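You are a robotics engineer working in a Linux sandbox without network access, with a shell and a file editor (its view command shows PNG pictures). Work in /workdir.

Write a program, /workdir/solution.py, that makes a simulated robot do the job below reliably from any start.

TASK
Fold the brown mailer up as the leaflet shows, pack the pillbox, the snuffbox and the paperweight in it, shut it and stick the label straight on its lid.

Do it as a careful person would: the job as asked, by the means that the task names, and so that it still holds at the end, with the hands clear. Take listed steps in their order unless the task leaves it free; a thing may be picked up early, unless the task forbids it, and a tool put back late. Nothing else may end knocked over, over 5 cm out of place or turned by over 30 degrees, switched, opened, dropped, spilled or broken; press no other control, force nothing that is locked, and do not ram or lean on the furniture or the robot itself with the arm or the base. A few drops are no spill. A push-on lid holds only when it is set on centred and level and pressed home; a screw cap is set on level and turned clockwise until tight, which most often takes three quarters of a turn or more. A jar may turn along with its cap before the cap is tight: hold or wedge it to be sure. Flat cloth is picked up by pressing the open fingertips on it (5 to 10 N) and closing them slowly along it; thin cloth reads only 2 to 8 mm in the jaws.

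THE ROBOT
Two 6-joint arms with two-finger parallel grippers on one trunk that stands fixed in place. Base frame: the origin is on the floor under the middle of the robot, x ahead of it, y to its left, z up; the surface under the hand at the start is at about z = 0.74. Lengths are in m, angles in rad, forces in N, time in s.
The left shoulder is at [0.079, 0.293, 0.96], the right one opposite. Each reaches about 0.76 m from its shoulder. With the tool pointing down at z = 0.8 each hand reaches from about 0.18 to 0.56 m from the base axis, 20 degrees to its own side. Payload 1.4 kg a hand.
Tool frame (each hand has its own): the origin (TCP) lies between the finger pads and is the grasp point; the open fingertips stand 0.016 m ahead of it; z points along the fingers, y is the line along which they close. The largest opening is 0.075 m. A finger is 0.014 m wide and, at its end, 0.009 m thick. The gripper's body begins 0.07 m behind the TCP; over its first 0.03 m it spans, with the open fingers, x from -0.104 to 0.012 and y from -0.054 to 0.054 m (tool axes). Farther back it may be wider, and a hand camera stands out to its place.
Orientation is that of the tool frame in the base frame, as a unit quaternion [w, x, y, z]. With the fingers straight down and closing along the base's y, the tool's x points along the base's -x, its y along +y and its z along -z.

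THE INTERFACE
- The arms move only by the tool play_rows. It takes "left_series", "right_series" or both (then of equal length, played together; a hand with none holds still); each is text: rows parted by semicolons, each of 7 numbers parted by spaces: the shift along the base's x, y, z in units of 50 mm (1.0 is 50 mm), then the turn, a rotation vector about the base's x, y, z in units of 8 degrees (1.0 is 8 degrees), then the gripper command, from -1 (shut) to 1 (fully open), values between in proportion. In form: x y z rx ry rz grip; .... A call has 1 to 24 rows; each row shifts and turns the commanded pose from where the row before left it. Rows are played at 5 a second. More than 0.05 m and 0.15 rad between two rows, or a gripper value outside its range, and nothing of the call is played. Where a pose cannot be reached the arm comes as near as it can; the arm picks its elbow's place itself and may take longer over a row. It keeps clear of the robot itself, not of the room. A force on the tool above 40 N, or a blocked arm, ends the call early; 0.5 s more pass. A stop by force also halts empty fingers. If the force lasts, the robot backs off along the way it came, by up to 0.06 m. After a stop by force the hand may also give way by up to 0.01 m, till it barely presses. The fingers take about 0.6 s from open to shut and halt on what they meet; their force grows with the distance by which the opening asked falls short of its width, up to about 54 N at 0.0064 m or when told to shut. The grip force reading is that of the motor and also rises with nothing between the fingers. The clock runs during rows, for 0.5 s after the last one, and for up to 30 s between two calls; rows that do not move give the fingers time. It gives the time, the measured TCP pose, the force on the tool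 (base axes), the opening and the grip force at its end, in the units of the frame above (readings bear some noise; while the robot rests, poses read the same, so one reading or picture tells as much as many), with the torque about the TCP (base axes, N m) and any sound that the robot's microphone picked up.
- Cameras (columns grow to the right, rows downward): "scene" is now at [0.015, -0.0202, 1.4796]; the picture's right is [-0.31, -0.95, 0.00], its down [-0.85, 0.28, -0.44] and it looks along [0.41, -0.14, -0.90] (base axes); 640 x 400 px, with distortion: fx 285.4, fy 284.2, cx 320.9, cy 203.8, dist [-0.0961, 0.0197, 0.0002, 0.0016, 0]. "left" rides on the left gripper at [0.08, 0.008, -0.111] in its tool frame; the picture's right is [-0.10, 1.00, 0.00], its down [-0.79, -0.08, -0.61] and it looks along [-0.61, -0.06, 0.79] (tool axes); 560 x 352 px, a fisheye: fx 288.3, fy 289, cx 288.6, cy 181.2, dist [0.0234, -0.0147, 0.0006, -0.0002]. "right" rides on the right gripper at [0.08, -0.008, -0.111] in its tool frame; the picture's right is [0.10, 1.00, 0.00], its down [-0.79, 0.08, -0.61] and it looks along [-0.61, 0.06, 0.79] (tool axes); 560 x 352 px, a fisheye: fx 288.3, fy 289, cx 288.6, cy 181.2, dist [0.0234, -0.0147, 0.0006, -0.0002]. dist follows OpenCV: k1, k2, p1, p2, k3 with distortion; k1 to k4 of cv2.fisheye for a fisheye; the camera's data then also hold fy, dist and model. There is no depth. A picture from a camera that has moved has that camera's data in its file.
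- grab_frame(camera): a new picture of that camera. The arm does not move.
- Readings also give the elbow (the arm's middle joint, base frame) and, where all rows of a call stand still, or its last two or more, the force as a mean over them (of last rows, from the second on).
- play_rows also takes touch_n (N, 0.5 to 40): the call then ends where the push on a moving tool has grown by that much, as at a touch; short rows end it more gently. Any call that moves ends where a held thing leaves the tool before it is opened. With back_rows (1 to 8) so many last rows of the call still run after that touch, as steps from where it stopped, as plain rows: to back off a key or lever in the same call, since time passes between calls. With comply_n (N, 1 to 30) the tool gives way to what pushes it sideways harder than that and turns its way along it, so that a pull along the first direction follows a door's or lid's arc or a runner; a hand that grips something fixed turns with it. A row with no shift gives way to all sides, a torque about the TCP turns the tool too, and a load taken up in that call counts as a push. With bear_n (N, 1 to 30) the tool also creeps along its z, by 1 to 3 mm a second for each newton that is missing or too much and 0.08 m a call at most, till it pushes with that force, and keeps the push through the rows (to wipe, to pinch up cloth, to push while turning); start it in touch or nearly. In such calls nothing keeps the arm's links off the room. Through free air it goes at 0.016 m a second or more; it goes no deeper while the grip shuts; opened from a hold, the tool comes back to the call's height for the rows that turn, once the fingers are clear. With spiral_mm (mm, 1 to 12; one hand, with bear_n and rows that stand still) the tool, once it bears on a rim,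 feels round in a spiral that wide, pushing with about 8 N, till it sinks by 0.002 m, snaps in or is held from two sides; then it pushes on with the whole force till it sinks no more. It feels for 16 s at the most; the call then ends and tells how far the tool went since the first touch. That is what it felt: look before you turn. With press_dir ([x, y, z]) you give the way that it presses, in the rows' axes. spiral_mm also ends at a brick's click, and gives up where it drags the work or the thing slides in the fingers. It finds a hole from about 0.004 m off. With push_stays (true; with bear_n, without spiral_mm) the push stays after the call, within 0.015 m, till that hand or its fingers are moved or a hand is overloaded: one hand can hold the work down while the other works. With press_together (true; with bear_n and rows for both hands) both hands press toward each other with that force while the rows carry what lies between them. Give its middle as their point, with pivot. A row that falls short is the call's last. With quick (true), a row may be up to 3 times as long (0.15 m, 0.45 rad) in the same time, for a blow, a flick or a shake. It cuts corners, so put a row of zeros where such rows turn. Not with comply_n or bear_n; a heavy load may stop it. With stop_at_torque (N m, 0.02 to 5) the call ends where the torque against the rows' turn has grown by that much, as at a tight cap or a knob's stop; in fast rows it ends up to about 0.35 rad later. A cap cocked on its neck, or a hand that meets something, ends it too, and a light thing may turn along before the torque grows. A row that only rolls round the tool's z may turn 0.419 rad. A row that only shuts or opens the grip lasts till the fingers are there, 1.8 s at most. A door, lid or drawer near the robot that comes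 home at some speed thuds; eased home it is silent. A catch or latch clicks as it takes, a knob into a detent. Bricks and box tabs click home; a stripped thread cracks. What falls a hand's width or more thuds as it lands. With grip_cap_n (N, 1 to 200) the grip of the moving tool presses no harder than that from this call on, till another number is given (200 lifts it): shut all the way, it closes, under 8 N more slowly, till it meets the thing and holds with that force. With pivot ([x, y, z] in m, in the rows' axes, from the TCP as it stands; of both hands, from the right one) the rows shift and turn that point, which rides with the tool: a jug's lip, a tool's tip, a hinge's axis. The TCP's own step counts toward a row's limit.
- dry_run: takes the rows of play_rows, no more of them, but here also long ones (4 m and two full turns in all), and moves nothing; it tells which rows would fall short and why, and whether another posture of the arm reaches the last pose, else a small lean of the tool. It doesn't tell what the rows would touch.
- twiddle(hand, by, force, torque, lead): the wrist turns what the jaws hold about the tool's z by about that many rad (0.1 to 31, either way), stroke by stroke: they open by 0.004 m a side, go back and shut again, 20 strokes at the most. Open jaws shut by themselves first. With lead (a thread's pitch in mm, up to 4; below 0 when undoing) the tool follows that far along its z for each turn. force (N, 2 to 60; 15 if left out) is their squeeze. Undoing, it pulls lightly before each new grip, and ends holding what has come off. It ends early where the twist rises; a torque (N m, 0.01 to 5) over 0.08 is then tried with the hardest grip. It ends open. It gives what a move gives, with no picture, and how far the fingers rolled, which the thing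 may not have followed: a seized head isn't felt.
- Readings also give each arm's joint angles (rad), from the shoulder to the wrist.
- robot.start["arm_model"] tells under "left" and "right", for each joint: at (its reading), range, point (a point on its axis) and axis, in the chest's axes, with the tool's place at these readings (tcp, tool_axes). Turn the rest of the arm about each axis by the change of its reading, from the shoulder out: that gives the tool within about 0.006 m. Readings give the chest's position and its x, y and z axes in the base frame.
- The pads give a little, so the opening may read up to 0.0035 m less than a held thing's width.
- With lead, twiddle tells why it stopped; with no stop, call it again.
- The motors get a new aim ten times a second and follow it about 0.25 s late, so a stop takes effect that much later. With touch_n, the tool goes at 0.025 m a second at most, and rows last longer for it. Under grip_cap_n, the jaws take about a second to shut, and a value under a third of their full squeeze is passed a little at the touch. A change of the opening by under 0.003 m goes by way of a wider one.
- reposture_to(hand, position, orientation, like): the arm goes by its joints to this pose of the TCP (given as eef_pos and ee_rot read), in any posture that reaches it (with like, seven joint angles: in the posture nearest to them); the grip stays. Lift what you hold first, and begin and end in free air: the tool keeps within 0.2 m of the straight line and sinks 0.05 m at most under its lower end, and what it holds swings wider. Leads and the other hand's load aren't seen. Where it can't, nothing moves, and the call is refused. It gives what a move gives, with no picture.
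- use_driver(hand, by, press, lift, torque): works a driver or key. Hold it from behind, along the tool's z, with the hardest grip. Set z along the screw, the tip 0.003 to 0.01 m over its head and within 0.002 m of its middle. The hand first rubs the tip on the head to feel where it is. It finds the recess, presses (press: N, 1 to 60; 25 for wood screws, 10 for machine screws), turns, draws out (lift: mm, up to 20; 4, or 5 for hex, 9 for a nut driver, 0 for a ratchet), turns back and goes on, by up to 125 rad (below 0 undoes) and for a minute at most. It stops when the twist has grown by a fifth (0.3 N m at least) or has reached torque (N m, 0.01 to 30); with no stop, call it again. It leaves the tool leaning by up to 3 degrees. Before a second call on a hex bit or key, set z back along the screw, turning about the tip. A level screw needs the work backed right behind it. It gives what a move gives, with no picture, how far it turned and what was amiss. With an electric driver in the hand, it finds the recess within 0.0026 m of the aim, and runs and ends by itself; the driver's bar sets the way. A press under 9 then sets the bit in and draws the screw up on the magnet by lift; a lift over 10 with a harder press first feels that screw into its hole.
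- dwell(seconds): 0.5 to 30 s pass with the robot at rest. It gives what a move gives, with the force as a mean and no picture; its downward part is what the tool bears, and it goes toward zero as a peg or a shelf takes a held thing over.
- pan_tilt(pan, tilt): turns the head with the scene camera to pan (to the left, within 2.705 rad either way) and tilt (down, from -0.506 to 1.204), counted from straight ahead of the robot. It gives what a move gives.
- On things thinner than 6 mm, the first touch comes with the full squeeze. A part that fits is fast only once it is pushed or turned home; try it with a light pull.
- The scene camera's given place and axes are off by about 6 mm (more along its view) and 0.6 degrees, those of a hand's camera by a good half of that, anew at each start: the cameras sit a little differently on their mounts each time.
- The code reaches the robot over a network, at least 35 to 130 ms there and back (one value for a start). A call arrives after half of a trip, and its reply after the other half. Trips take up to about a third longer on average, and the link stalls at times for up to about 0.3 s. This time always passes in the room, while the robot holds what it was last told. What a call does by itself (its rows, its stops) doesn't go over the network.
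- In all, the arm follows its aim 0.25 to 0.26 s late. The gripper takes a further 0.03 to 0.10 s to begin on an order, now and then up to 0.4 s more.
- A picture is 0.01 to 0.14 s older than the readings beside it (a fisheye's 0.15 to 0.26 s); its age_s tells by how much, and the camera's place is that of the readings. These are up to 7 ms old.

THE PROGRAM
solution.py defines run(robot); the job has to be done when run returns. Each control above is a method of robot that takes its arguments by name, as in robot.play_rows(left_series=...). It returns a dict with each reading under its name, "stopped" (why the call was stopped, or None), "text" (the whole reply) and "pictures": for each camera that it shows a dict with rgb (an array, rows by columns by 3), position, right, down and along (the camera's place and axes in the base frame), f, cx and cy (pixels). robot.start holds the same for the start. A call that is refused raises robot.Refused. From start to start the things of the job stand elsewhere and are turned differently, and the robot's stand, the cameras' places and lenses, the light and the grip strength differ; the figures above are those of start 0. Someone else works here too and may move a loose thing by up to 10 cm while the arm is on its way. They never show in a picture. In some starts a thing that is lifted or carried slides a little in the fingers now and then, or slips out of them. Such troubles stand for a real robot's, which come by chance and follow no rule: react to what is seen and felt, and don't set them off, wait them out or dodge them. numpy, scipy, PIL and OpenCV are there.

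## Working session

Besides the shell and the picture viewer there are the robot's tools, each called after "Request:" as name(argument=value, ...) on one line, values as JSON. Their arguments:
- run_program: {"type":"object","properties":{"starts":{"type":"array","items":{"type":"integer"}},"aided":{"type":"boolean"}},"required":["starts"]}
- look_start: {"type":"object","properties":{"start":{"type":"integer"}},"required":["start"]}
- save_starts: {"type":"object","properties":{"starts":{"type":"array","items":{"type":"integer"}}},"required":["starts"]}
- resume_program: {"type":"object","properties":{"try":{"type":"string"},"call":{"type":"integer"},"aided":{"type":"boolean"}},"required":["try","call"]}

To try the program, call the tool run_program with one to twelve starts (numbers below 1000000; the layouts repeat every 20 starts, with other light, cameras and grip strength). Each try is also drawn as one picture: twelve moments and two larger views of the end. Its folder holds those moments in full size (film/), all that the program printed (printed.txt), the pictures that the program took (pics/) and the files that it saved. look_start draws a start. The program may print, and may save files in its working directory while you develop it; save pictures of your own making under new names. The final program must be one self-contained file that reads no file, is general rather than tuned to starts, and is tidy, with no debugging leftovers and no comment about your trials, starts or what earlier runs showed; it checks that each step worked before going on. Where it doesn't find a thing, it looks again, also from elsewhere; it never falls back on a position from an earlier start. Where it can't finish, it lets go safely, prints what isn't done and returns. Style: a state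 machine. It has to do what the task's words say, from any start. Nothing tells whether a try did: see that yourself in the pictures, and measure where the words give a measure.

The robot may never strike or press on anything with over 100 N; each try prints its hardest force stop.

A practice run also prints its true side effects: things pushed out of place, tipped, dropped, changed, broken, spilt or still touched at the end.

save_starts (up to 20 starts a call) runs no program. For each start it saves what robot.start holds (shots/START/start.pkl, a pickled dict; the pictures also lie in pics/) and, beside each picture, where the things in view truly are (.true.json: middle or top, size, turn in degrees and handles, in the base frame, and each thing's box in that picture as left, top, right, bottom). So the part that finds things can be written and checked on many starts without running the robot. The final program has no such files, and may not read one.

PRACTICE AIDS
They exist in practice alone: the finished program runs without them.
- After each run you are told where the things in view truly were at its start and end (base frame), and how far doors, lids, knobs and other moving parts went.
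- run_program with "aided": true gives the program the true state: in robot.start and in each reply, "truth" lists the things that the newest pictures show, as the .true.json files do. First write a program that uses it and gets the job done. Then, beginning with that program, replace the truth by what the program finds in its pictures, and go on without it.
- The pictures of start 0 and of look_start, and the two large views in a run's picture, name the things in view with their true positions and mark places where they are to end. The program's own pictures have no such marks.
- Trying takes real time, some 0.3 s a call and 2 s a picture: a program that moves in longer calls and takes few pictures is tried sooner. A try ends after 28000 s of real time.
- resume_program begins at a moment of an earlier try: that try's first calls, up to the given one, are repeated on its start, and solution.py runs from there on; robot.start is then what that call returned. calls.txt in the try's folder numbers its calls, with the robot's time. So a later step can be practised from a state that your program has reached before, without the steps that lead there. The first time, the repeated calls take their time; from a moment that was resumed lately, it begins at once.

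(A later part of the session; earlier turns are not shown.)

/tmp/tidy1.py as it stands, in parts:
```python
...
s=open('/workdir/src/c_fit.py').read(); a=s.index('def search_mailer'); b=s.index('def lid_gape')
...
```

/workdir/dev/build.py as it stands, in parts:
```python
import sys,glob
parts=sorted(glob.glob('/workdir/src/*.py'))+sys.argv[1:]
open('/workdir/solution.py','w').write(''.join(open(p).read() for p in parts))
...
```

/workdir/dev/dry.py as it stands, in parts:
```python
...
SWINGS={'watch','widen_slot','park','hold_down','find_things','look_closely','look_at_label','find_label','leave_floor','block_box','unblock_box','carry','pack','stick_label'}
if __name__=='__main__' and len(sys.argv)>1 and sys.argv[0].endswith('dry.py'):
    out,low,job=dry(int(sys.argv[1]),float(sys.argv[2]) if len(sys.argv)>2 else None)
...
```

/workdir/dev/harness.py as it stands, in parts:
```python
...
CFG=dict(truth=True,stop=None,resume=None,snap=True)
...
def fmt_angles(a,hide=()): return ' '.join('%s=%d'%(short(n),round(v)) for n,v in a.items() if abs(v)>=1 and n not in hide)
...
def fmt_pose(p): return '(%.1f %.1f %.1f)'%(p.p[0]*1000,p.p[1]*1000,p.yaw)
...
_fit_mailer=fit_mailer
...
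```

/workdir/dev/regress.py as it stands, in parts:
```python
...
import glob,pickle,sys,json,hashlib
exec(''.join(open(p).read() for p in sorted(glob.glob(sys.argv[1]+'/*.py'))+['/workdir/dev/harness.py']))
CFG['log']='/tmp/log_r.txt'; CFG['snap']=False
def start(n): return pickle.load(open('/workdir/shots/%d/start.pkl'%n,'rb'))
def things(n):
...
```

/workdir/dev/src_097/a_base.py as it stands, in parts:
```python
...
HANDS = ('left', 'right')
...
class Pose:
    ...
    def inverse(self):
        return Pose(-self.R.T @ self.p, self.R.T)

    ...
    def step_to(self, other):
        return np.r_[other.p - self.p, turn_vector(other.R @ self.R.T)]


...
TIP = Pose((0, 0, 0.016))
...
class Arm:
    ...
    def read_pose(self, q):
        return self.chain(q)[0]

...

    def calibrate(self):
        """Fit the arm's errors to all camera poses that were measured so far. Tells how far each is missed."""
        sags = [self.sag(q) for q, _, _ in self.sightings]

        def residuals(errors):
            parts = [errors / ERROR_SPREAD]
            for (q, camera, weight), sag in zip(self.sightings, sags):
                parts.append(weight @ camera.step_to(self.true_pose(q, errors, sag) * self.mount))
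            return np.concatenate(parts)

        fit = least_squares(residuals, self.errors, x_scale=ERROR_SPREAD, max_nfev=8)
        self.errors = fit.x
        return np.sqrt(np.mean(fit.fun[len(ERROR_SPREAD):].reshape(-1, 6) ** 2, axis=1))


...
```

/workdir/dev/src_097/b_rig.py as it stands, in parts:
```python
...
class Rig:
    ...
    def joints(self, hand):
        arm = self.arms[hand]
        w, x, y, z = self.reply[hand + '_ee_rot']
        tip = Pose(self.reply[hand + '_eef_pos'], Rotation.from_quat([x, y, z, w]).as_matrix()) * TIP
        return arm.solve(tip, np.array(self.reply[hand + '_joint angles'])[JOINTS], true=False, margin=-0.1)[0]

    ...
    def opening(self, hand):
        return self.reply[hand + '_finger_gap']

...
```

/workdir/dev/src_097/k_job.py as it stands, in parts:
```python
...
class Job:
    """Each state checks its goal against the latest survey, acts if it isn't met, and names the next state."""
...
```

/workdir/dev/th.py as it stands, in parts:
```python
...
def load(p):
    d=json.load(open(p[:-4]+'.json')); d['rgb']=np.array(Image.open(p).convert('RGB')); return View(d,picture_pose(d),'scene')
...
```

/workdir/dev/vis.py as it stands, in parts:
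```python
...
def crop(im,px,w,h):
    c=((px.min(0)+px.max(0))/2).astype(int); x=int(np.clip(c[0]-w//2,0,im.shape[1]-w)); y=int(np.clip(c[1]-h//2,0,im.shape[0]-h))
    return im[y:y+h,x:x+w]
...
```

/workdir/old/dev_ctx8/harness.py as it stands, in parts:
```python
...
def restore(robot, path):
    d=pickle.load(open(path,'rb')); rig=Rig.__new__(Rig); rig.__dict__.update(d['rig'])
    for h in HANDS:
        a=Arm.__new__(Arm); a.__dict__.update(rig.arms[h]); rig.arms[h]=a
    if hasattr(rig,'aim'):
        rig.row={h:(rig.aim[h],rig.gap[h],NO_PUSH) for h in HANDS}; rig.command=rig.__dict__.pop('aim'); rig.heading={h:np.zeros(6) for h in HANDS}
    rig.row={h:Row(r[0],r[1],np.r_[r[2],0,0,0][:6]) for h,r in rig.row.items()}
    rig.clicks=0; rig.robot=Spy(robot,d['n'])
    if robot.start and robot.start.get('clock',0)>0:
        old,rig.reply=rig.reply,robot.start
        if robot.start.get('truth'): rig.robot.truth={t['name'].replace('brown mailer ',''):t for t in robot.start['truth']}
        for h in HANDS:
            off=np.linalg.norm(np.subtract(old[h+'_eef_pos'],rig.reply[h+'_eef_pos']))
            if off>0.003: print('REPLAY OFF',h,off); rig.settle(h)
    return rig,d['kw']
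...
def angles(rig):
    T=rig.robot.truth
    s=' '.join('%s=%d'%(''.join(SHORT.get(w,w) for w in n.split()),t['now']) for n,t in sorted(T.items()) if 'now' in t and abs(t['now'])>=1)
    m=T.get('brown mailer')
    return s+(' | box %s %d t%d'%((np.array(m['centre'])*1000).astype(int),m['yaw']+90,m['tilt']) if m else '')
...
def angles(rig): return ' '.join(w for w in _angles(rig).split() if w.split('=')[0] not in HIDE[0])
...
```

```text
truly, at the start (base frame, m): brown mailer middle [0.33, -0.073, 0.741], turned -83.0 degrees; pillbox middle [0.241, 0.11, 0.751], turned -53.0 degrees; brown mailer inside top [0.333, -0.073, 0.743], turned -83.0 degrees; snuffbox middle [0.573, 0.23, 0.751], turned 42.0 degrees; paperweight middle [0.346, 0.192, 0.751], turned 153.0 degrees; label middle [0.425, -0.435, 0.815], turned -109.0 degrees; brown mailer left inner wall middle [0.308, 0.113, 0.742], turned to 0.0 degrees (shut 90.0, open 0.0); brown mailer left wall top middle [0.311, 0.083, 0.741], turned to -0.0 degrees (shut 90.0, open 0.0); brown mailer left outer wall middle [0.315, 0.052, 0.741], turned to -0.0 degrees (shut 90.0, open 0.0); brown mailer left back ear middle [0.393, 0.052, 0.741], turned to 0.0 degrees (shut 90.0, open 0.0); brown mailer left front ear middle [0.239, 0.035, 0.742], turned to 0.0 degrees (shut 90.0, open 0.0); brown mailer front wall middle [0.251, -0.082, 0.742], turned to 0.0 degrees (shut 90.0, open 0.0); brown mailer left lid wing middle [0.473, 0.051, 0.742], turned to 0.0 degrees (shut 90.0, open 0.0); brown mailer right front ear middle [0.266, -0.199, 0.741], turned to -0.0 degrees (shut 90.0, open 0.0); brown mailer right outer wall middle [0.344, -0.198, 0.741], turned to -0.0 degrees (shut 90.0, open 0.0); brown mailer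 back wall middle [0.408, -0.064, 0.741], turned to 0.0 degrees (shut 90.0, open 0.0)
truly, at the end (base frame, m): label middle [0.433, -0.016, 0.796], turned -61.0 degrees; label feeder middle [0.468, -0.45, 0.777], turned -109.0 degrees; brown mailer left wall top middle [0.375, 0.091, 0.797], turned to 82.3 degrees (shut 90.0, open 0.0); brown mailer left outer wall middle [0.373, 0.094, 0.769], turned to 89.5 degrees (shut 90.0, open 0.0); brown mailer left inner wall middle [0.377, 0.087, 0.771], turned to 96.9 degrees (shut 90.0, open 0.0); brown mailer left lid wing middle [0.379, 0.084, 0.774], turned to 88.9 degrees (shut 90.0, open 0.0); brown mailer right wall top middle [0.468, -0.076, 0.797], turned to 82.3 degrees (shut 90.0, open 0.0); brown mailer right outer wall middle [0.469, -0.079, 0.769], turned to 89.5 degrees (shut 90.0, open 0.0); brown mailer right inner wall middle [0.466, -0.072, 0.771], turned to 96.9 degrees (shut 90.0, open 0.0); brown mailer right lid wing middle [0.464, -0.068, 0.774], turned to 88.9 degrees (shut 90.0, open 0.0)
truly, parts that move: brown mailer left inner wall turns from 90 (shut) to 0 (open) degrees: 0 at the start, 0 to 109.6 on the way, 96.9 at the end; brown mailer left wall top turns from 90 (shut) to 0 (open) degrees: -0 at the start, -0.6 to 99.1 on the way, 82.3 at the end; brown mailer left outer wall turns from 90 (shut) to 0 (open) degrees: -0 at the start, -0.1 to 90.5 on the way, 89.5 at the end; brown mailer left back ear turns from 90 (shut) to 0 (open) degrees: 0 at the start, -46.9 to 146.9 on the way, 89.4 at the end; brown mailer left front ear turns from 90 (shut) to 0 (open) degrees: 0 at the start, -24.1 to 153.4 on the way, 89.4 at the end; brown mailer front wall turns from 90 (shut) to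 0 (open) degrees: 0 at the start, 0 to 146.9 on the way, 89 at the end; brown mailer left lid wing turns from 90 (shut) to 0 (open) degrees: 0 at the start, 0 to 144.8 on the way, 88.9 at the end; brown mailer right front ear turns from 90 (shut) to 0 (open) degrees: -0 at the start, -24.1 to 144.1 on the way, 89.4 at the end
The mailer is folded, packed, shut and labelled.

start 1004: the program ran to its end; ended at 1057 s after 527 calls; force stops 2, the hardest at 40 N; side effects: none; picture: runs/097_start1004/film.png
truly, at the start (base frame, m): brown mailer middle [0.245, -0.082, 0.741], turned -72.0 degrees; pillbox middle [0.333, 0.146, 0.751], turned 63.0 degrees; brown mailer inside top [0.249, -0.081, 0.743], turned -72.0 degrees; snuffbox middle [0.218, 0.257, 0.751], turned -94.0 degrees; paperweight middle [0.431, 0.085, 0.751], turned 139.0 degrees; label middle [0.445, -0.456, 0.815], turned -68.0 degrees; brown mailer right back ear middle [0.355, -0.17, 0.741], turned to 0.0 degrees (shut 90.0, open 0.0); brown mailer right outer wall middle [0.284, -0.202, 0.741], turned to -0.0 degrees (shut 90.0, open 0.0); brown mailer right wall top middle [0.293, -0.231, 0.741], turned to -0.0 degrees (shut 90.0, open 0.0); brown mailer right inner wall middle [0.302, -0.26, 0.741], turned to 0.0 degrees (shut 90.0, open 0.0); brown mailer right lid wing middle [0.428, -0.136, 0.741], turned to 0.0 degrees (shut 90.0, open 0.0); brown mailer left back ear middle [0.283, 0.054, 0.741], turned to 0.0 degrees (shut 90.0, open 0.0); brown mailer right front ear middle [0.207, -0.217, 0.741], turned to -0.0 degrees (shut 90.0, open 0.0); brown mailer left wall top middle [0.197, 0.067, 0.741], turned to -0.0 degrees (shut 90.0, open 0.0); brown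 mailer left outer wall middle [0.207, 0.038, 0.741], turned to -0.0 degrees (shut 90.0, open 0.0); brown mailer left inner wall middle [0.188, 0.096, 0.741], turned to -0.0 degrees (shut 90.0, open 0.0)
truly, at the end (base frame, m): label middle [0.425, -0.03, 0.796], turned -61.0 degrees; label feeder middle [0.487, -0.438, 0.777], turned -67.0 degrees; brown mailer left wall top middle [0.367, 0.075, 0.797], turned to 83.1 degrees (shut 90.0, open 0.0); brown mailer left outer wall middle [0.365, 0.078, 0.769], turned to 89.5 degrees (shut 90.0, open 0.0); brown mailer left inner wall middle [0.369, 0.071, 0.771], turned to 96.1 degrees (shut 90.0, open 0.0); brown mailer left lid wing middle [0.371, 0.068, 0.774], turned to 88.9 degrees (shut 90.0, open 0.0); brown mailer right wall top middle [0.458, -0.093, 0.797], turned to 84.5 degrees (shut 90.0, open 0.0); brown mailer right outer wall middle [0.459, -0.096, 0.769], turned to 89.5 degrees (shut 90.0, open 0.0); brown mailer right inner wall middle [0.456, -0.089, 0.77], turned to 94.7 degrees (shut 90.0, open 0.0)
truly, parts that move: brown mailer right back ear turns from 90 (shut) to 0 (open) degrees: 0 at the start, -49.9 to 149.2 on the way, 89.4 at the end; brown mailer right outer wall turns from 90 (shut) to 0 (open) degrees: -0 at the start, -0 to 90.7 on the way, 89.5 at the end; brown mailer right wall top turns from 90 (shut) to 0 (open) degrees: -0 at the start, -0.4 to 99.4 on the way, 84.5 at the end; brown mailer right inner wall turns from 90 (shut) to 0 (open) degrees: 0 at the start, 0 to 106 on the way, 94.7 at the end; brown mailer right lid wing turns from 90 (shut) to 0 (open) degrees: 0 at the start, -0.4 to 145.7 on the way, 88.9 at the end; brown mailer left back ear turns from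 90 (shut) to 0 (open) degrees: 0 at the start, -50.3 to 151.6 on the way, 89.4 at the end; brown mailer right front ear turns from 90 (shut) to 0 (open) degrees: -0 at the start, -25 to 152.9 on the way, 89.4 at the end; brown mailer left wall top turns from 90 (shut) to 0 (open) degrees: -0 at the start, -0.8 to 99.5 on the way, 83.1 at the end
The mailer is folded, packed, shut and labelled.

start 1007: the program ran to its end; ended at 1502 s after 783 calls; force stops 0; side effects: none; picture: runs/097_start1007/film.png
truly, at the start (base frame, m): brown mailer middle [0.3, -0.03, 0.741], turned -94.0 degrees; pillbox middle [0.383, 0.213, 0.751], turned -12.0 degrees; brown mailer inside top [0.304, -0.03, 0.743], turned -94.0 degrees; snuffbox middle [0.431, 0.354, 0.751], turned -105.0 degrees; paperweight middle [0.268, 0.238, 0.751], turned 43.0 degrees; label middle [0.389, -0.351, 0.815], turned -97.0 degrees; brown mailer left inner wall middle [0.313, 0.157, 0.741], turned to -0.0 degrees (shut 90.0, open 0.0); brown mailer right outer wall middle [0.29, -0.155, 0.741], turned to -0.0 degrees (shut 90.0, open 0.0); brown mailer right back ear middle [0.368, -0.152, 0.741], turned to 0.0 degrees (shut 90.0, open 0.0); brown mailer back wall middle [0.379, -0.035, 0.741], turned to -0.0 degrees (shut 90.0, open 0.0); brown mailer right wall top middle [0.288, -0.186, 0.741], turned to -0.0 degrees (shut 90.0, open 0.0); brown mailer left wall top middle [0.311, 0.127, 0.741], turned to -0.0 degrees (shut 90.0, open 0.0); brown mailer right front ear middle [0.214, -0.141, 0.741], turned to -0.0 degrees (shut 90.0, open 0.0); brown mailer right inner wall middle [0.286, -0.216, 0.741], turned to 0.0 degrees (shut 90.0, open 0.0); brown mailer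 left outer wall middle [0.309, 0.096, 0.741], turned to -0.0 degrees (shut 90.0, open 0.0); brown mailer front wall middle [0.221, -0.024, 0.741], turned to 0.0 degrees (shut 90.0, open 0.0)
truly, at the end (base frame, m): brown mailer middle [0.392, -0.002, 0.741], turned -91.0 degrees; brown mailer inside top [0.396, -0.003, 0.743], turned -91.0 degrees; snuffbox middle [0.376, -0.002, 0.754], turned -91.0 degrees; paperweight middle [0.388, 0.059, 0.754], turned -6.0 degrees; label middle [0.389, -0.351, 0.815], turned -97.0 degrees; label feeder middle [0.434, -0.356, 0.777], turned -97.0 degrees; brown mailer left lid wing middle [0.391, 0.085, 0.807], turned to 87.9 degrees (shut 90.0, open 0.0); brown mailer left wall top middle [0.394, 0.093, 0.797], turned to 83.3 degrees (shut 90.0, open 0.0); brown mailer right wall top middle [0.39, -0.098, 0.797], turned to 87.9 degrees (shut 90.0, open 0.0); brown mailer right lid wing middle [0.387, -0.09, 0.807], turned to 87.9 degrees (shut 90.0, open 0.0); brown mailer left outer wall middle [0.394, 0.096, 0.769], turned to 89.5 degrees (shut 90.0, open 0.0); brown mailer right outer wall middle [0.39, -0.101, 0.769], turned to 89.5 degrees (shut 90.0, open 0.0); brown mailer left inner wall middle [0.394, 0.089, 0.771], turned to 95.9 degrees (shut 90.0, open 0.0); brown mailer right inner wall middle [0.39, -0.094, 0.77], turned to 91.3 degrees (shut 90.0, open 0.0); brown mailer tuck flap middle [0.338, -0.001, 0.862], turned to 2.4 degrees (shut 90.0, open 0.0)
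truly, parts that move: brown mailer left inner wall turns from 90 (shut) to 0 (open) degrees: -0 at the start, -0.3 to 110.5 on the way, 95.9 at the end; brown mailer right outer wall turns from 90 (shut) to 0 (open) degrees: -0 at the start, -0 to 90.6 on the way, 89.5 at the end; brown mailer right back ear turns from 90 (shut) to 0 (open) degrees: 0 at the start, -44.9 to 149.3 on the way, 89.4 at the end; brown mailer back wall turns from 90 (shut) to 0 (open) degrees: -0 at the start, -0 to 143.8 on the way, 91.2 at the end; brown mailer right wall top turns from 90 (shut) to 0 (open) degrees: -0 at the start, -0.4 to 98.2 on the way, 87.9 at the end; brown mailer left wall top turns from 90 (shut) to 0 (open) degrees: -0 at the start, -0.8 to 97.9 on the way, 83.3 at the end; brown mailer right front ear turns from 90 (shut) to 0 (open) degrees: -0 at the start, -13 to 153 on the way, 89.4 at the end; brown mailer right inner wall turns from 90 (shut) to 0 (open) degrees: 0 at the start, -0.1 to 108.7 on the way, 91.3 at the end
Stopped: could not go on: the left hand cannot reach . Not done: shut the mailer, stick the label.
```

View /workdir/runs/097_start1019/film.png

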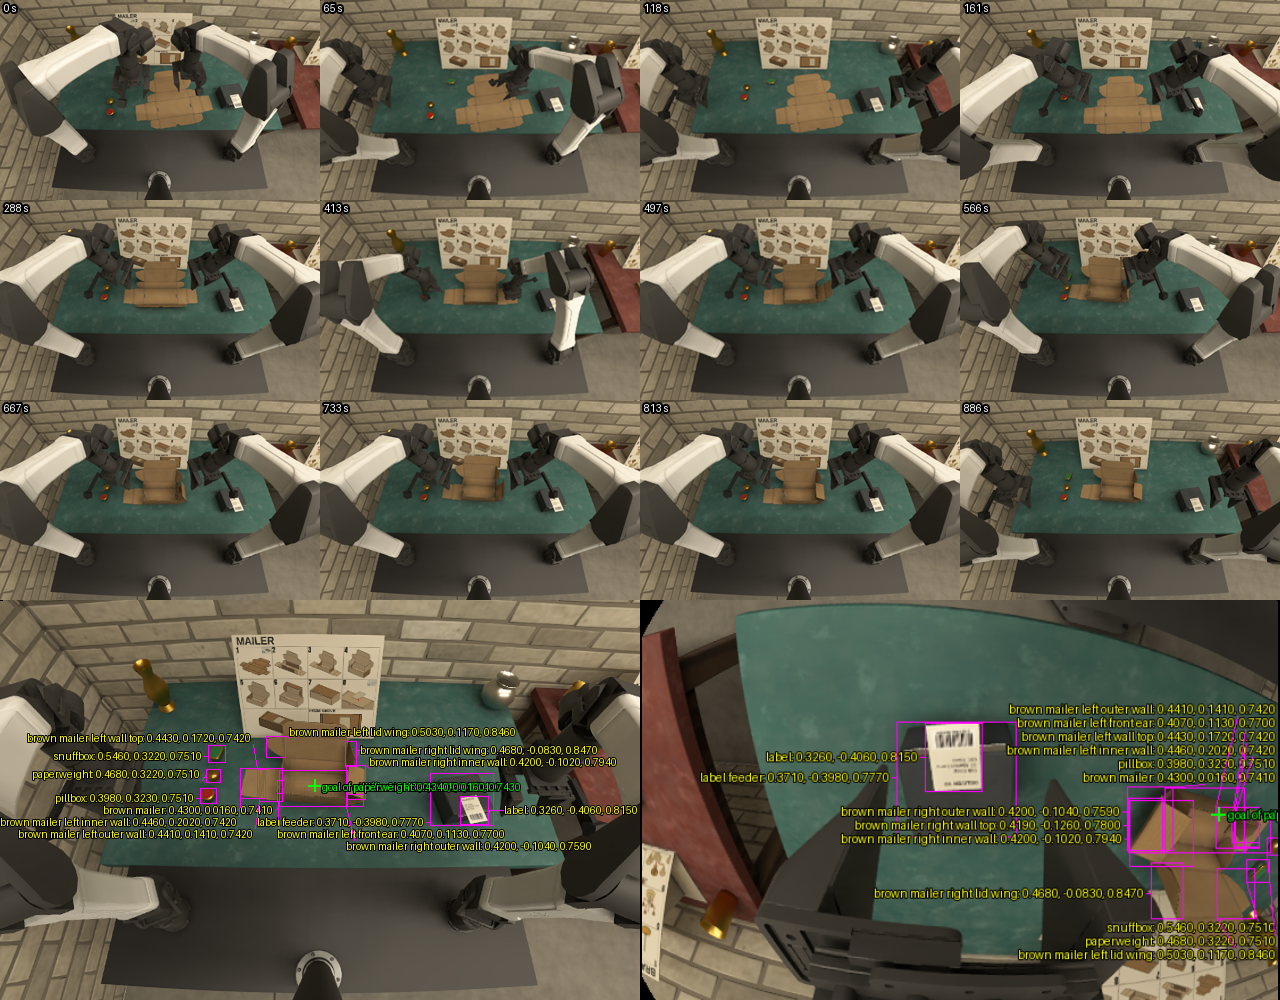

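```bash
cd /workdir; ls runs/097_start1019; wc runs/097_start1019/calls.txt; sed -n '262,275p' runs/097_start1019/calls.txt | cut -c1-400; ls runs/097_start1019/pics | grep png | tr '\n' ' '; cat runs/097_start1019/pics/003_scene.json | head -c 900
```

```text
calls.txt
film
film.png
pics
printed.txt
solution.py
  484  1936 10515 runs/097_start1019/calls.txt
262 523.1 s play_rows
263 523.1 s grab_frame
264 523.9 s play_rows
265 523.9 s grab_frame
266 524.0 s grab_frame
267 530.5 s play_rows
268 533.4 s play_rows
269 537.7 s play_rows
270 542.2 s dwell
271 543.4 s play_rows
272 544.7 s play_rows
273 545.4 s play_rows
274 549.1 s play_rows
275 550.3 s play_rows
000_left.png 000_right.png 000_scene.png 003_scene.png 007_left.png 010_left.png 014_left.png 017_left.png 021_left.png 024_left.png 028_left.png 032_left.png 036_scene.png 039_right.png 043_right.png 046_right.png 050_right.png 054_right.png 057_right.png 061_right.png 065_right.png 069_scene.png 071_scene.png 073_scene.png 076_left.png 089_scene.png 093_left.png 105_scene.png 108_left.png 122_scene.png 124_scene.png 126_left.png 127_right.png 133_scene.png 135_left.png 136_right.png 151_scene.png 153_left.png 154_right.png 165_scene.png 167_left.png 168_right.png 174_scene.png 176_left.png 177_right.png 194_scene.png 196_left.png 197_right.png 209_scene.png 211_left.png 212_right.png 228_scene.png 230_left.png 231_right.png 247_scene.png 249_left.png 250_right.png 262_scene.png 264_left.png 265_right.png 275_scene.png 277_left.png 278_right.png 288_scene.png 290_left.png 291_right.png 303_scene.png 305_left.png 306_right.png 327_scene.png 329_left.png 330_right.png 332_scene.png 334_left.png 335_right.png 341_scene.png 343_left.png 344_right.png 355_scene.png 357_left.png 358_right.png 379_scene.png 381_left.png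 382_right.png 384_scene.png 386_left.png 387_right.png 393_scene.png 395_left.png 396_right.png 407_scene.png 409_left.png 410_right.png 434_scene.png 436_left.png 437_right.png 448_scene.png 450_left.png 451_right.png 471_scene.png 473_left.png 474_right.png 480_scene.png 482_left.png 483_right.png 494_scene.png 496_left.png 497_right.png 517_scene.png 519_left.png 520_right.png {"position": [0.0182, -0.0001, 1.4795], "right": [-0.0015, -1.0, 0.0], "down": [-0.9004, 0.0013, -0.4351], "along": [0.4351, -0.0006, -0.9004], "f": 285.9, "cx": 320.9, "cy": 203.8, "fy": 284.7, "dist": [-0.0961, 0.0197, 0.0002, 0.0016, 0], "model": "radial", "age_s": 0.045}
```

```bash
cd /workdir; cat > dev/mont.py <<'E'
import sys,glob
from PIL import Image,ImageDraw
d,cam,lo,hi,box,cols,scale=sys.argv[1],sys.argv[2],int(sys.argv[3]),int(sys.argv[4]),eval(sys.argv[5]),int(sys.argv[6]),float(sys.argv[7])
fs=[f for f in sorted(glob.glob('runs/%s/pics/*_%s.png'%(d,cam))) if lo<=int(f.split('/')[-1].split('_')[0])<=hi]
w,h=int((box[2]-box[0])*scale),int((box[3]-box[1])*scale)
M=Image.new('RGB',(w*cols,h*((len(fs)+cols-1)//cols)))
for k,f in enumerate(fs):
    im=Image.open(f).convert('RGB').crop(box).resize((w,h),Image.LANCZOS); ImageDraw.Draw(im).text((2,2),f.split('/')[-1][:-4],fill=(255,255,0)); M.paste(im,(k%cols*w,k//cols*h))
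M.save('/tmp/mont.png'); print(M.size,len(fs))
E
python3 dev/mont.py 097_start1019 right 225 520 "(130,0,500,300)" 5 0.85; awk '{printf "%s:%s:%s ",$1,$2,substr($4,1,2)}' runs/097_start1019/calls.txt | cut -d' ' -f225-300
```

```text
(1570, 1020) 20
225:445.1:gr 226:445.9:pl 227:446.0:gr 228:446.1:gr 229:452.6:pl 230:454.6:pl 231:458.2:pl 232:460.6:pl 233:462.7:dw 234:464.3:pl 235:467.7:pl 236:470.0:pl 237:470.0:gr 238:470.8:pl 239:470.9:gr 240:471.0:gr 241:477.1:pl 242:479.8:pl 243:480.7:pl 244:485.5:pl 245:488.0:dw 246:490.6:pl 247:494.2:pl 248:496.5:pl 249:496.6:gr 250:497.4:pl 251:497.4:gr 252:497.5:gr 253:503.9:pl 254:506.2:pl 255:507.6:pl 256:509.0:pl 257:512.1:pl 258:513.7:pl 259:515.7:pl 260:517.6:pl 261:521.0:pl 262:523.1:pl 263:523.1:gr 264:523.9:pl 265:523.9:gr 266:524.0:gr 267:530.5:pl 268:533.4:pl 269:537.7:pl 270:542.2:dw 271:543.4:pl 272:544.7:pl 273:545.4:pl 274:549.1:pl 275:550.3:pl 276:551.1:pl 277:551.9:pl 278:552.6:pl 279:553.4:pl 280:554.2:pl 281:555.9:pl 282:556.9:pl 283:557.9:pl 284:559.2:pl 285:561.3:pl 286:561.4:gr 287:562.2:pl 288:562.2:gr 289:562.3:gr 290:566.1:pl 291:566.2:gr 292:567.0:pl 293:567.0:gr 294:567.1:gr 295:572.7:pl 296:573.7:pl 297:576.8:pl 298:579.0:pl 299:581.7:pl 300:581.7:gr
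```

View /tmp/mont.png

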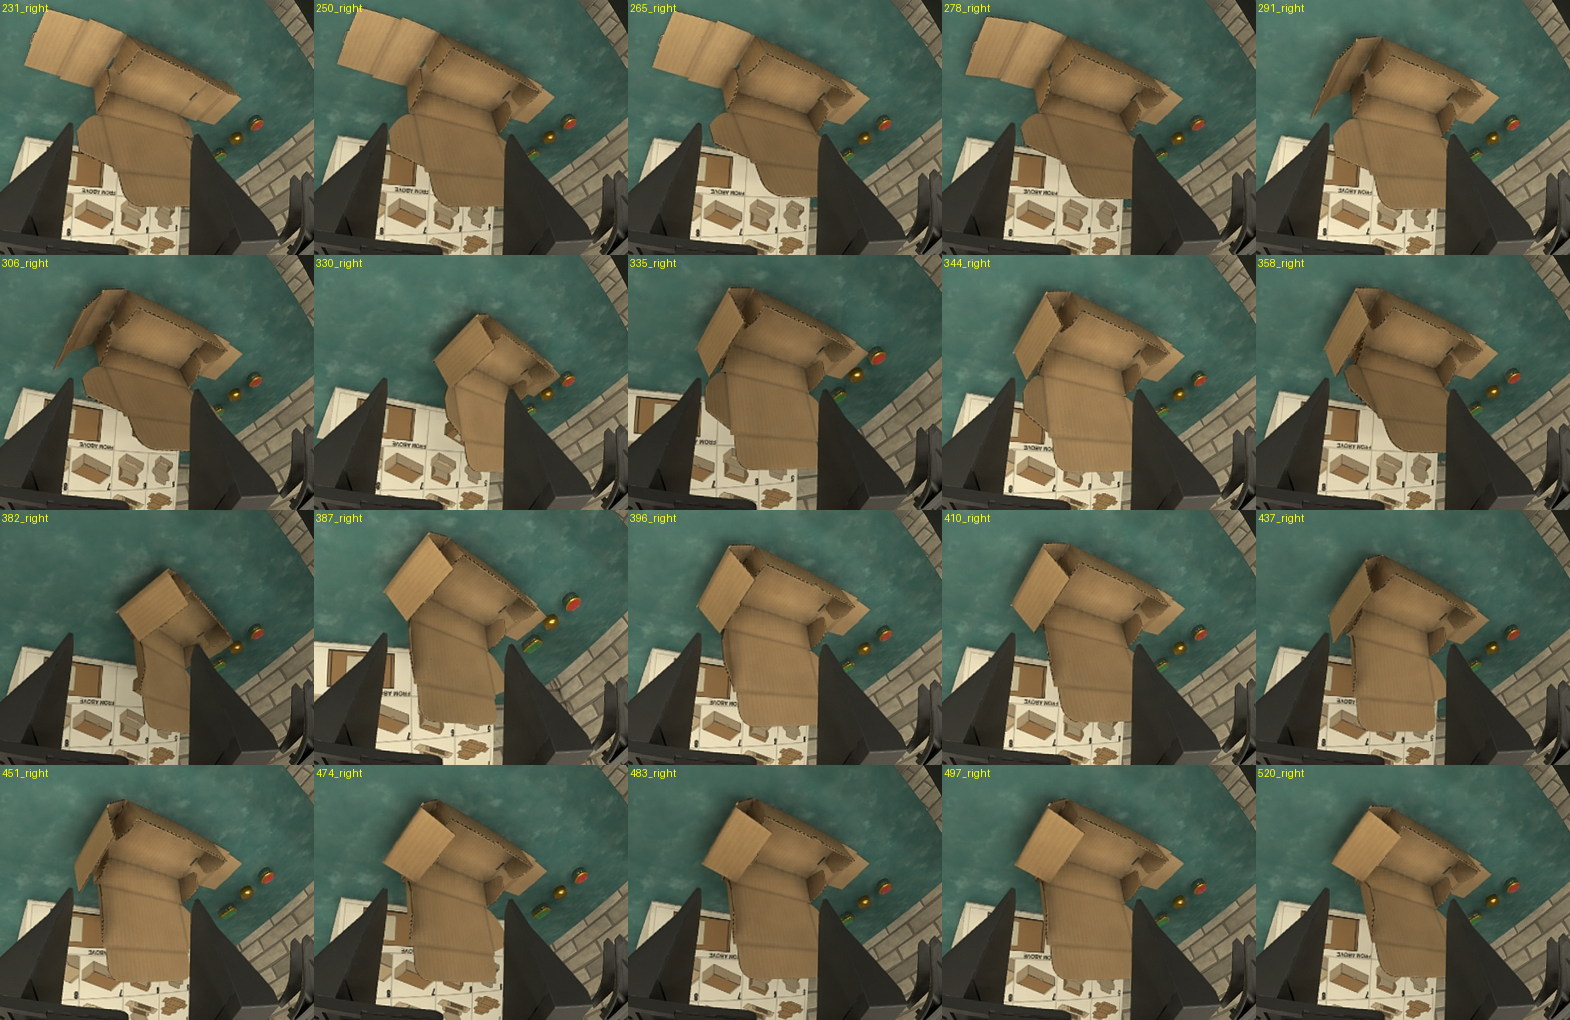

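```bash
cd /workdir; ls runs/097_start1007/pics | grep png | sed 's/.png//' | tail -n +85 | tr '\n' ' '; python3 dev/mont.py 097_start1007 right 395 900 "(130,0,500,300)" 5 0.85
```

```text
390_right 396_scene 398_left 399_right 408_scene 410_left 411_right 420_scene 422_left 423_right 434_scene 436_left 437_right 457_scene 459_left 460_right 462_scene 464_left 465_right 471_scene 473_left 474_right 485_scene 487_left 488_right 511_scene 513_left 514_right 525_scene 527_left 528_right 546_scene 548_left 549_right 551_scene 554_left 560_scene 562_left 563_right 565_scene 568_left 578_scene 580_left 581_right 587_scene 589_left 590_right 592_scene 595_left 605_scene 607_left 608_right 610_scene 617_left 626_scene 628_left 629_right 631_scene 634_left 644_scene 646_left 647_right 649_scene 655_scene 657_left 658_right 669_scene 671_left 672_right 683_scene 685_left 686_right 696_scene 698_left 699_right 707_scene 709_left 713_scene 715_left 716_right 721_scene 723_left 724_right 731_scene 733_left 734_right 739_scene 741_left 742_right 751_scene 753_left 757_scene 759_left 760_right 767_scene 769_left 773_scene 775_left 776_right 785_scene 787_left 788_right 797_scene 799_left 800_right 809_scene 811_left 812_right (1570, 1530) 30
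```

View /tmp/mont.png

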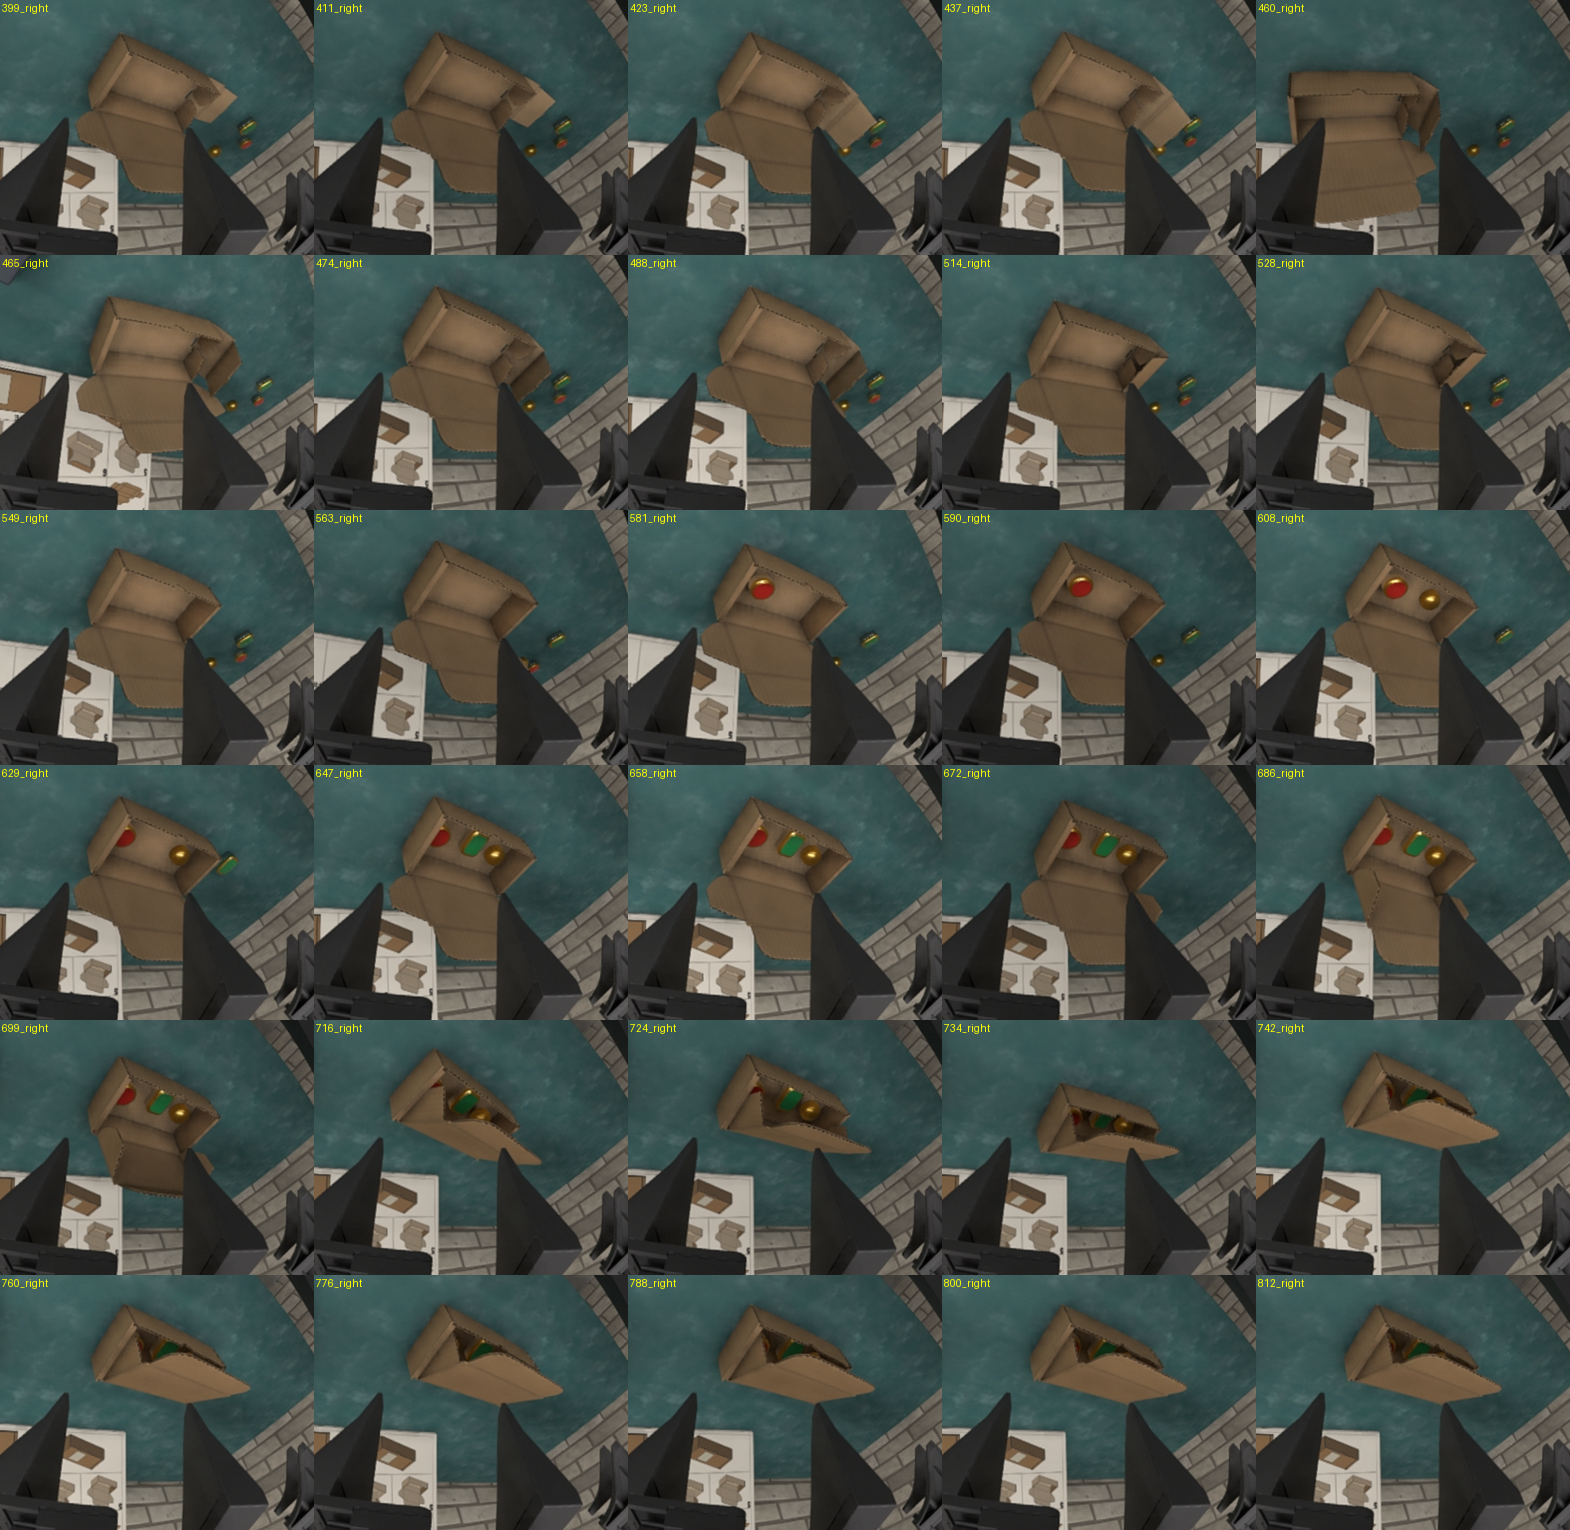

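Request:
save_starts(starts=[1007,1019])

```text
shots/1007: start.pkl, pics/000_scene.true.json, pics/000_right.true.json, pics/000_left.true.json
shots/1019: start.pkl, pics/000_scene.true.json, pics/000_right.true.json, pics/000_left.true.json
```

```bash
cd /workdir; cat > dev/replay.py <<'E'
# python3 dev/replay.py RUN START [clicks...] : perception of a clean run, replayed on its pictures
import glob,pickle,sys,json
from PIL import Image
exec(''.join(open(p).read() for p in sorted(glob.glob('/workdir/src/*.py'))+['/workdir/dev/harness.py']))
CFG['log']='/tmp/log_p.txt'; CFG['snap']=False
class Over(BaseException): pass
class Replay:
    Refused=KeyboardInterrupt
    def __init__(s,run,n,clicks):
        s.start=pickle.load(open('/workdir/shots/%d/start.pkl'%n,'rb')); s.files=sorted(f for f in glob.glob('/workdir/runs/%s/pics/*.png'%run) if '/000_' not in f); s.k=0; s.clicks=clicks; s.n=0
    def dry_run(s,**k): return {'text':'ok'}
    def grab_frame(s,camera):
        if s.k>=len(s.files) or camera not in s.files[s.k].split('/')[-1]: print('flow differs at',s.files[s.k:s.k+1],camera); raise Over
        f=s.files[s.k]; s.k+=1; d=json.load(open(f[:-3]+'json')); d['rgb']=np.array(Image.open(f).convert('RGB')); s.n=int(f.split('/')[-1].split('_')[0]); return {'pictures':{camera:d}}
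    def play_rows(s,**k):
        r=dict(s.rig.reply); r['stopped']=None; nxt=int(s.files[min(s.k,len(s.files)-1)].split('/')[-1].split('_')[0]); r['text']='click' if nxt in s.clicks else ''
        for h in HANDS:
            q=s.rig.row[h].joints; T=s.rig.arms[h].read_pose(q)*TIP.inverse(); x,y,z,w=Rotation.from_matrix(T.R).as_quat()
            r[h+'_eef_pos']=T.p; r[h+'_ee_rot']=[w,x,y,z]; r[h+'_joint angles']=np.insert(q,2,0); r[h+'_finger_gap']=s.rig.row[h].gap
        return r
    def dwell(s,**k): return s.rig.reply
    def pan_tilt(s,**k): return s.rig.reply
def replay(run,n,clicks=(),until=9999):
    global holds,fit_mailer
    holds=lambda *a:True
    f=Replay(run,n,clicks); job=Job(f); rig=f.rig=job.rig
    def fit_mailer(views,before,expected,fixed):
        m,q=_fit_mailer(views,before,expected,fixed); print('   ',f.n,'q%d'%q,fmt_angles({n:v for n,v in m.angles.items() if abs(v)>3 and n not in fixed}),fmt_pose(m.pose)); return m,q
    state=job.find_blank
    try:
        while state and f.n<until:
            k=f.k; name=state.__name__; state=state()
            if f.k>k and name in('calibrate',):
                for h,a in rig.arms.items():
                    if a.sightings: print(h,len(a.sightings),'res',a.calibrate().round(2),'mount',(a.given_mount.step_to(a.mount)*([1000]*3+[57.3]*3)).round(1),'err',(a.errors[:12]*([1000]*3+[57.3]*9)).round(1))
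            elif f.k>k: print(name,end=' ')
    except Over: pass
    return job,f
if __name__=='__main__': replay(sys.argv[1],int(sys.argv[2]),[int(a) for a in sys.argv[3:]])
E
ls runs/097_start1007/pics | grep png | sed 's/.png//' | head -86 | tr '\n' ' '; python3 dev/replay.py 097_start1019 1019
```

```text
000_left 000_right 000_scene 003_scene 007_left 010_left 014_left 017_left 021_left 024_left 028_left 032_left 036_scene 039_right 043_right 046_right 050_right 054_right 057_right 061_right 065_right 069_scene 071_scene 073_scene 076_left 089_scene 092_left 104_scene 106_scene 108_left 109_right 115_scene 117_left 118_right 133_scene 135_left 136_right 147_scene 149_left 150_right 156_scene 158_left 159_right 176_scene 178_left 179_right 184_scene 186_left 187_right 204_scene 206_left 207_right 218_scene 220_left 221_right 232_scene 234_left 235_right 251_scene 253_left 254_right 269_scene 271_left 272_right 284_scene 286_left 287_right 296_scene 298_left 299_right 308_scene 310_left 311_right 332_scene 334_left 335_right 346_scene 348_left 349_right 360_scene 362_left 363_right 387_scene 389_left 390_right 396_scene find_blank left 8 res [0.6 0.9 1.  0.2 0.9 0.6 0.6 0.7] mount [-2.6  1.4  4.2 -0.1 -0.  -0. ] err [11.   4.9 -3.6  0.2 -0.9 -0.2  0.3 -0.2  0.7  2.   0.5  0.8]
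left 8 res [0.6 0.9 1.  0.2 0.9 0.6 0.6 0.7] mount [-2.6  1.4  4.2 -0.1 -0.  -0. ] err [11.   4.9 -3.6  0.2 -0.9 -0.2  0.3 -0.2  0.7  2.   0.5  0.8]
right 8 res [0.5 1.  0.7 0.4 0.8 0.6 0.6 0.8] mount [ 3.1 -0.9 -0.5  0.2 -0.  -0.3] err [15.   4.3 -3.1 -0.3 -0.7 -0.  -0.1 -0.3  0.7  3.2  0.  -2.4]
find_label clear_table clear_table clear_table     127 q214  (316.0 -77.3 8.7)
clear_table     136 q218  (299.6 -12.8 2.5)
centre_blank     154 q199 B=27 (299.2 -12.6 2.5)
lift_back_wall     168 q221 B=93 lid=8 LBe=-23 RBe=-22 (300.3 -13.6 2.9)
raise_back_wall     177 q228 B=91 lid=6 LBe=-23 RBe=-22 (412.3 -1.5 0.3)
make_room     197 q229 F=50 B=77 lid=5 LBe=-20 RBe=-19 (411.9 -1.9 0.1)
lift_front_wall     212 q314 F=85 B=77 lid=4 LFe=-6 LBe=-19 RFe=-7 RBe=-18 (412.0 -1.7 0.2)
raise_front_wall     231 q331 F=79 B=83 lid=7 LFe=-6 LBe=-18 RFe=91 RBe=88 (411.8 -0.9 0.3)
fold_ears     250 q355 F=80 B=81 lid=6 LFe=90 LBe=90 RFe=91 RBe=88 (411.1 -1.8 0.2)
fold_ears     265 q354 F=85 B=91 lid=6 (411.3 -1.2 0.4)
fold_sides     278 q350 F=85 B=91 lid=6 Rt=5 Ri=13 (412.6 -1.8 0.7)
fold_sides     291 q332 F=85 B=84 lid=5 Ro=42 Rt=23 Ri=-4 (415.7 0.4 2.3)
fold_sides     306 q338 F=86 B=93 lid=6 Ro=42 Rt=23 Ri=-5 (416.0 0.2 2.3)
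fold_sides     330 q275 F=84 B=84 lid=-5 tuck=-22 Ro=39 Rt=48 Ri=17 (429.5 91.0 -5.6)
    335 q322 F=83 B=80 tuck=-20 Ro=40 Rt=41 Ri=24 (429.8 91.3 -5.5)
fold_sides     344 q320 F=85 B=79 tuck=-18 Lw=-3 Ro=39 Rt=40 Ri=24 (413.3 4.0 -0.1)
fold_sides     358 q323 F=85 B=93 lid=7 tuck=-14 Lw=-5 Ro=39 Rt=40 Ri=24 (413.3 3.6 -0.1)
fold_sides     382 q239 F=83 B=87 lid=-9 tuck=-22 Lw=-6 Rw=68 Ro=40 Rt=46 Ri=37 (444.7 88.4 -16.1)
    387 q314 F=83 B=82 lid=-8 tuck=-21 Lw=-7 Rw=68 Ro=40 Rt=34 Ri=49 (445.5 89.5 -16.2)
fold_sides     396 q303 F=85 B=82 lid=-5 tuck=-21 Lw=-7 Rw=67 Ro=39 Rt=34 Ri=48 (412.5 1.2 0.1)
fold_sides     410 q327 F=86 B=85 tuck=-17 Lw=-8 Rw=66 Ro=41 Rt=33 Ri=48 (412.6 0.2 0.3)
fold_sides     437 q329 F=84 B=75 tuck=-16 Lw=-8 Rw=64 Ro=51 Rt=24 Ri=15 (433.4 7.8 -3.5)
fold_sides     451 q338 F=86 B=72 lid=5 tuck=-14 Lw=-7 Rw=64 Ro=51 Rt=24 Ri=15 (433.0 8.3 -3.5)
fold_sides     474 q364 F=85 B=73 lid=8 tuck=-13 Lw=-5 Rw=62 Ro=51 Rt=31 Ri=70 (443.3 4.0 -8.1)
fold_sides     483 q372 F=86 B=73 lid=10 tuck=-11 Lw=-4 Rw=62 Ro=51 Rt=31 Ri=70 (412.4 1.1 -0.2)
fold_sides     497 q373 F=86 B=73 lid=10 tuck=-10 Lw=-4 Rw=63 Ro=51 Rt=31 Ri=70 (412.2 1.6 -0.1)
fold_sides     520 q362 F=84 B=78 lid=12 tuck=-7 Rw=63 Ro=40 Rt=29 Ri=85 (428.8 19.0 -4.9)
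fold_sides Traceback (most recent call last):
  File "/workdir/dev/replay.py", line 39, in <module>
    if __name__=='__main__': replay(sys.argv[1],int(sys.argv[2]),[int(a) for a in sys.argv[3:]])
                             ~~~~~~^^^^^^^^^^^^^^^^^^^^^^^^^^^^^^^^^^^^^^^^^^^^^^^^^^^^^^^^^^^^^
  File "/workdir/dev/replay.py", line 32, in replay
    k=f.k; name=state.__name__; state=state()
                                      ~~~~~^^
  File "<string>", line 2434, in fold_sides
  File "<string>", line 2244, in attempt
Failure: could not roll in the right wall
```

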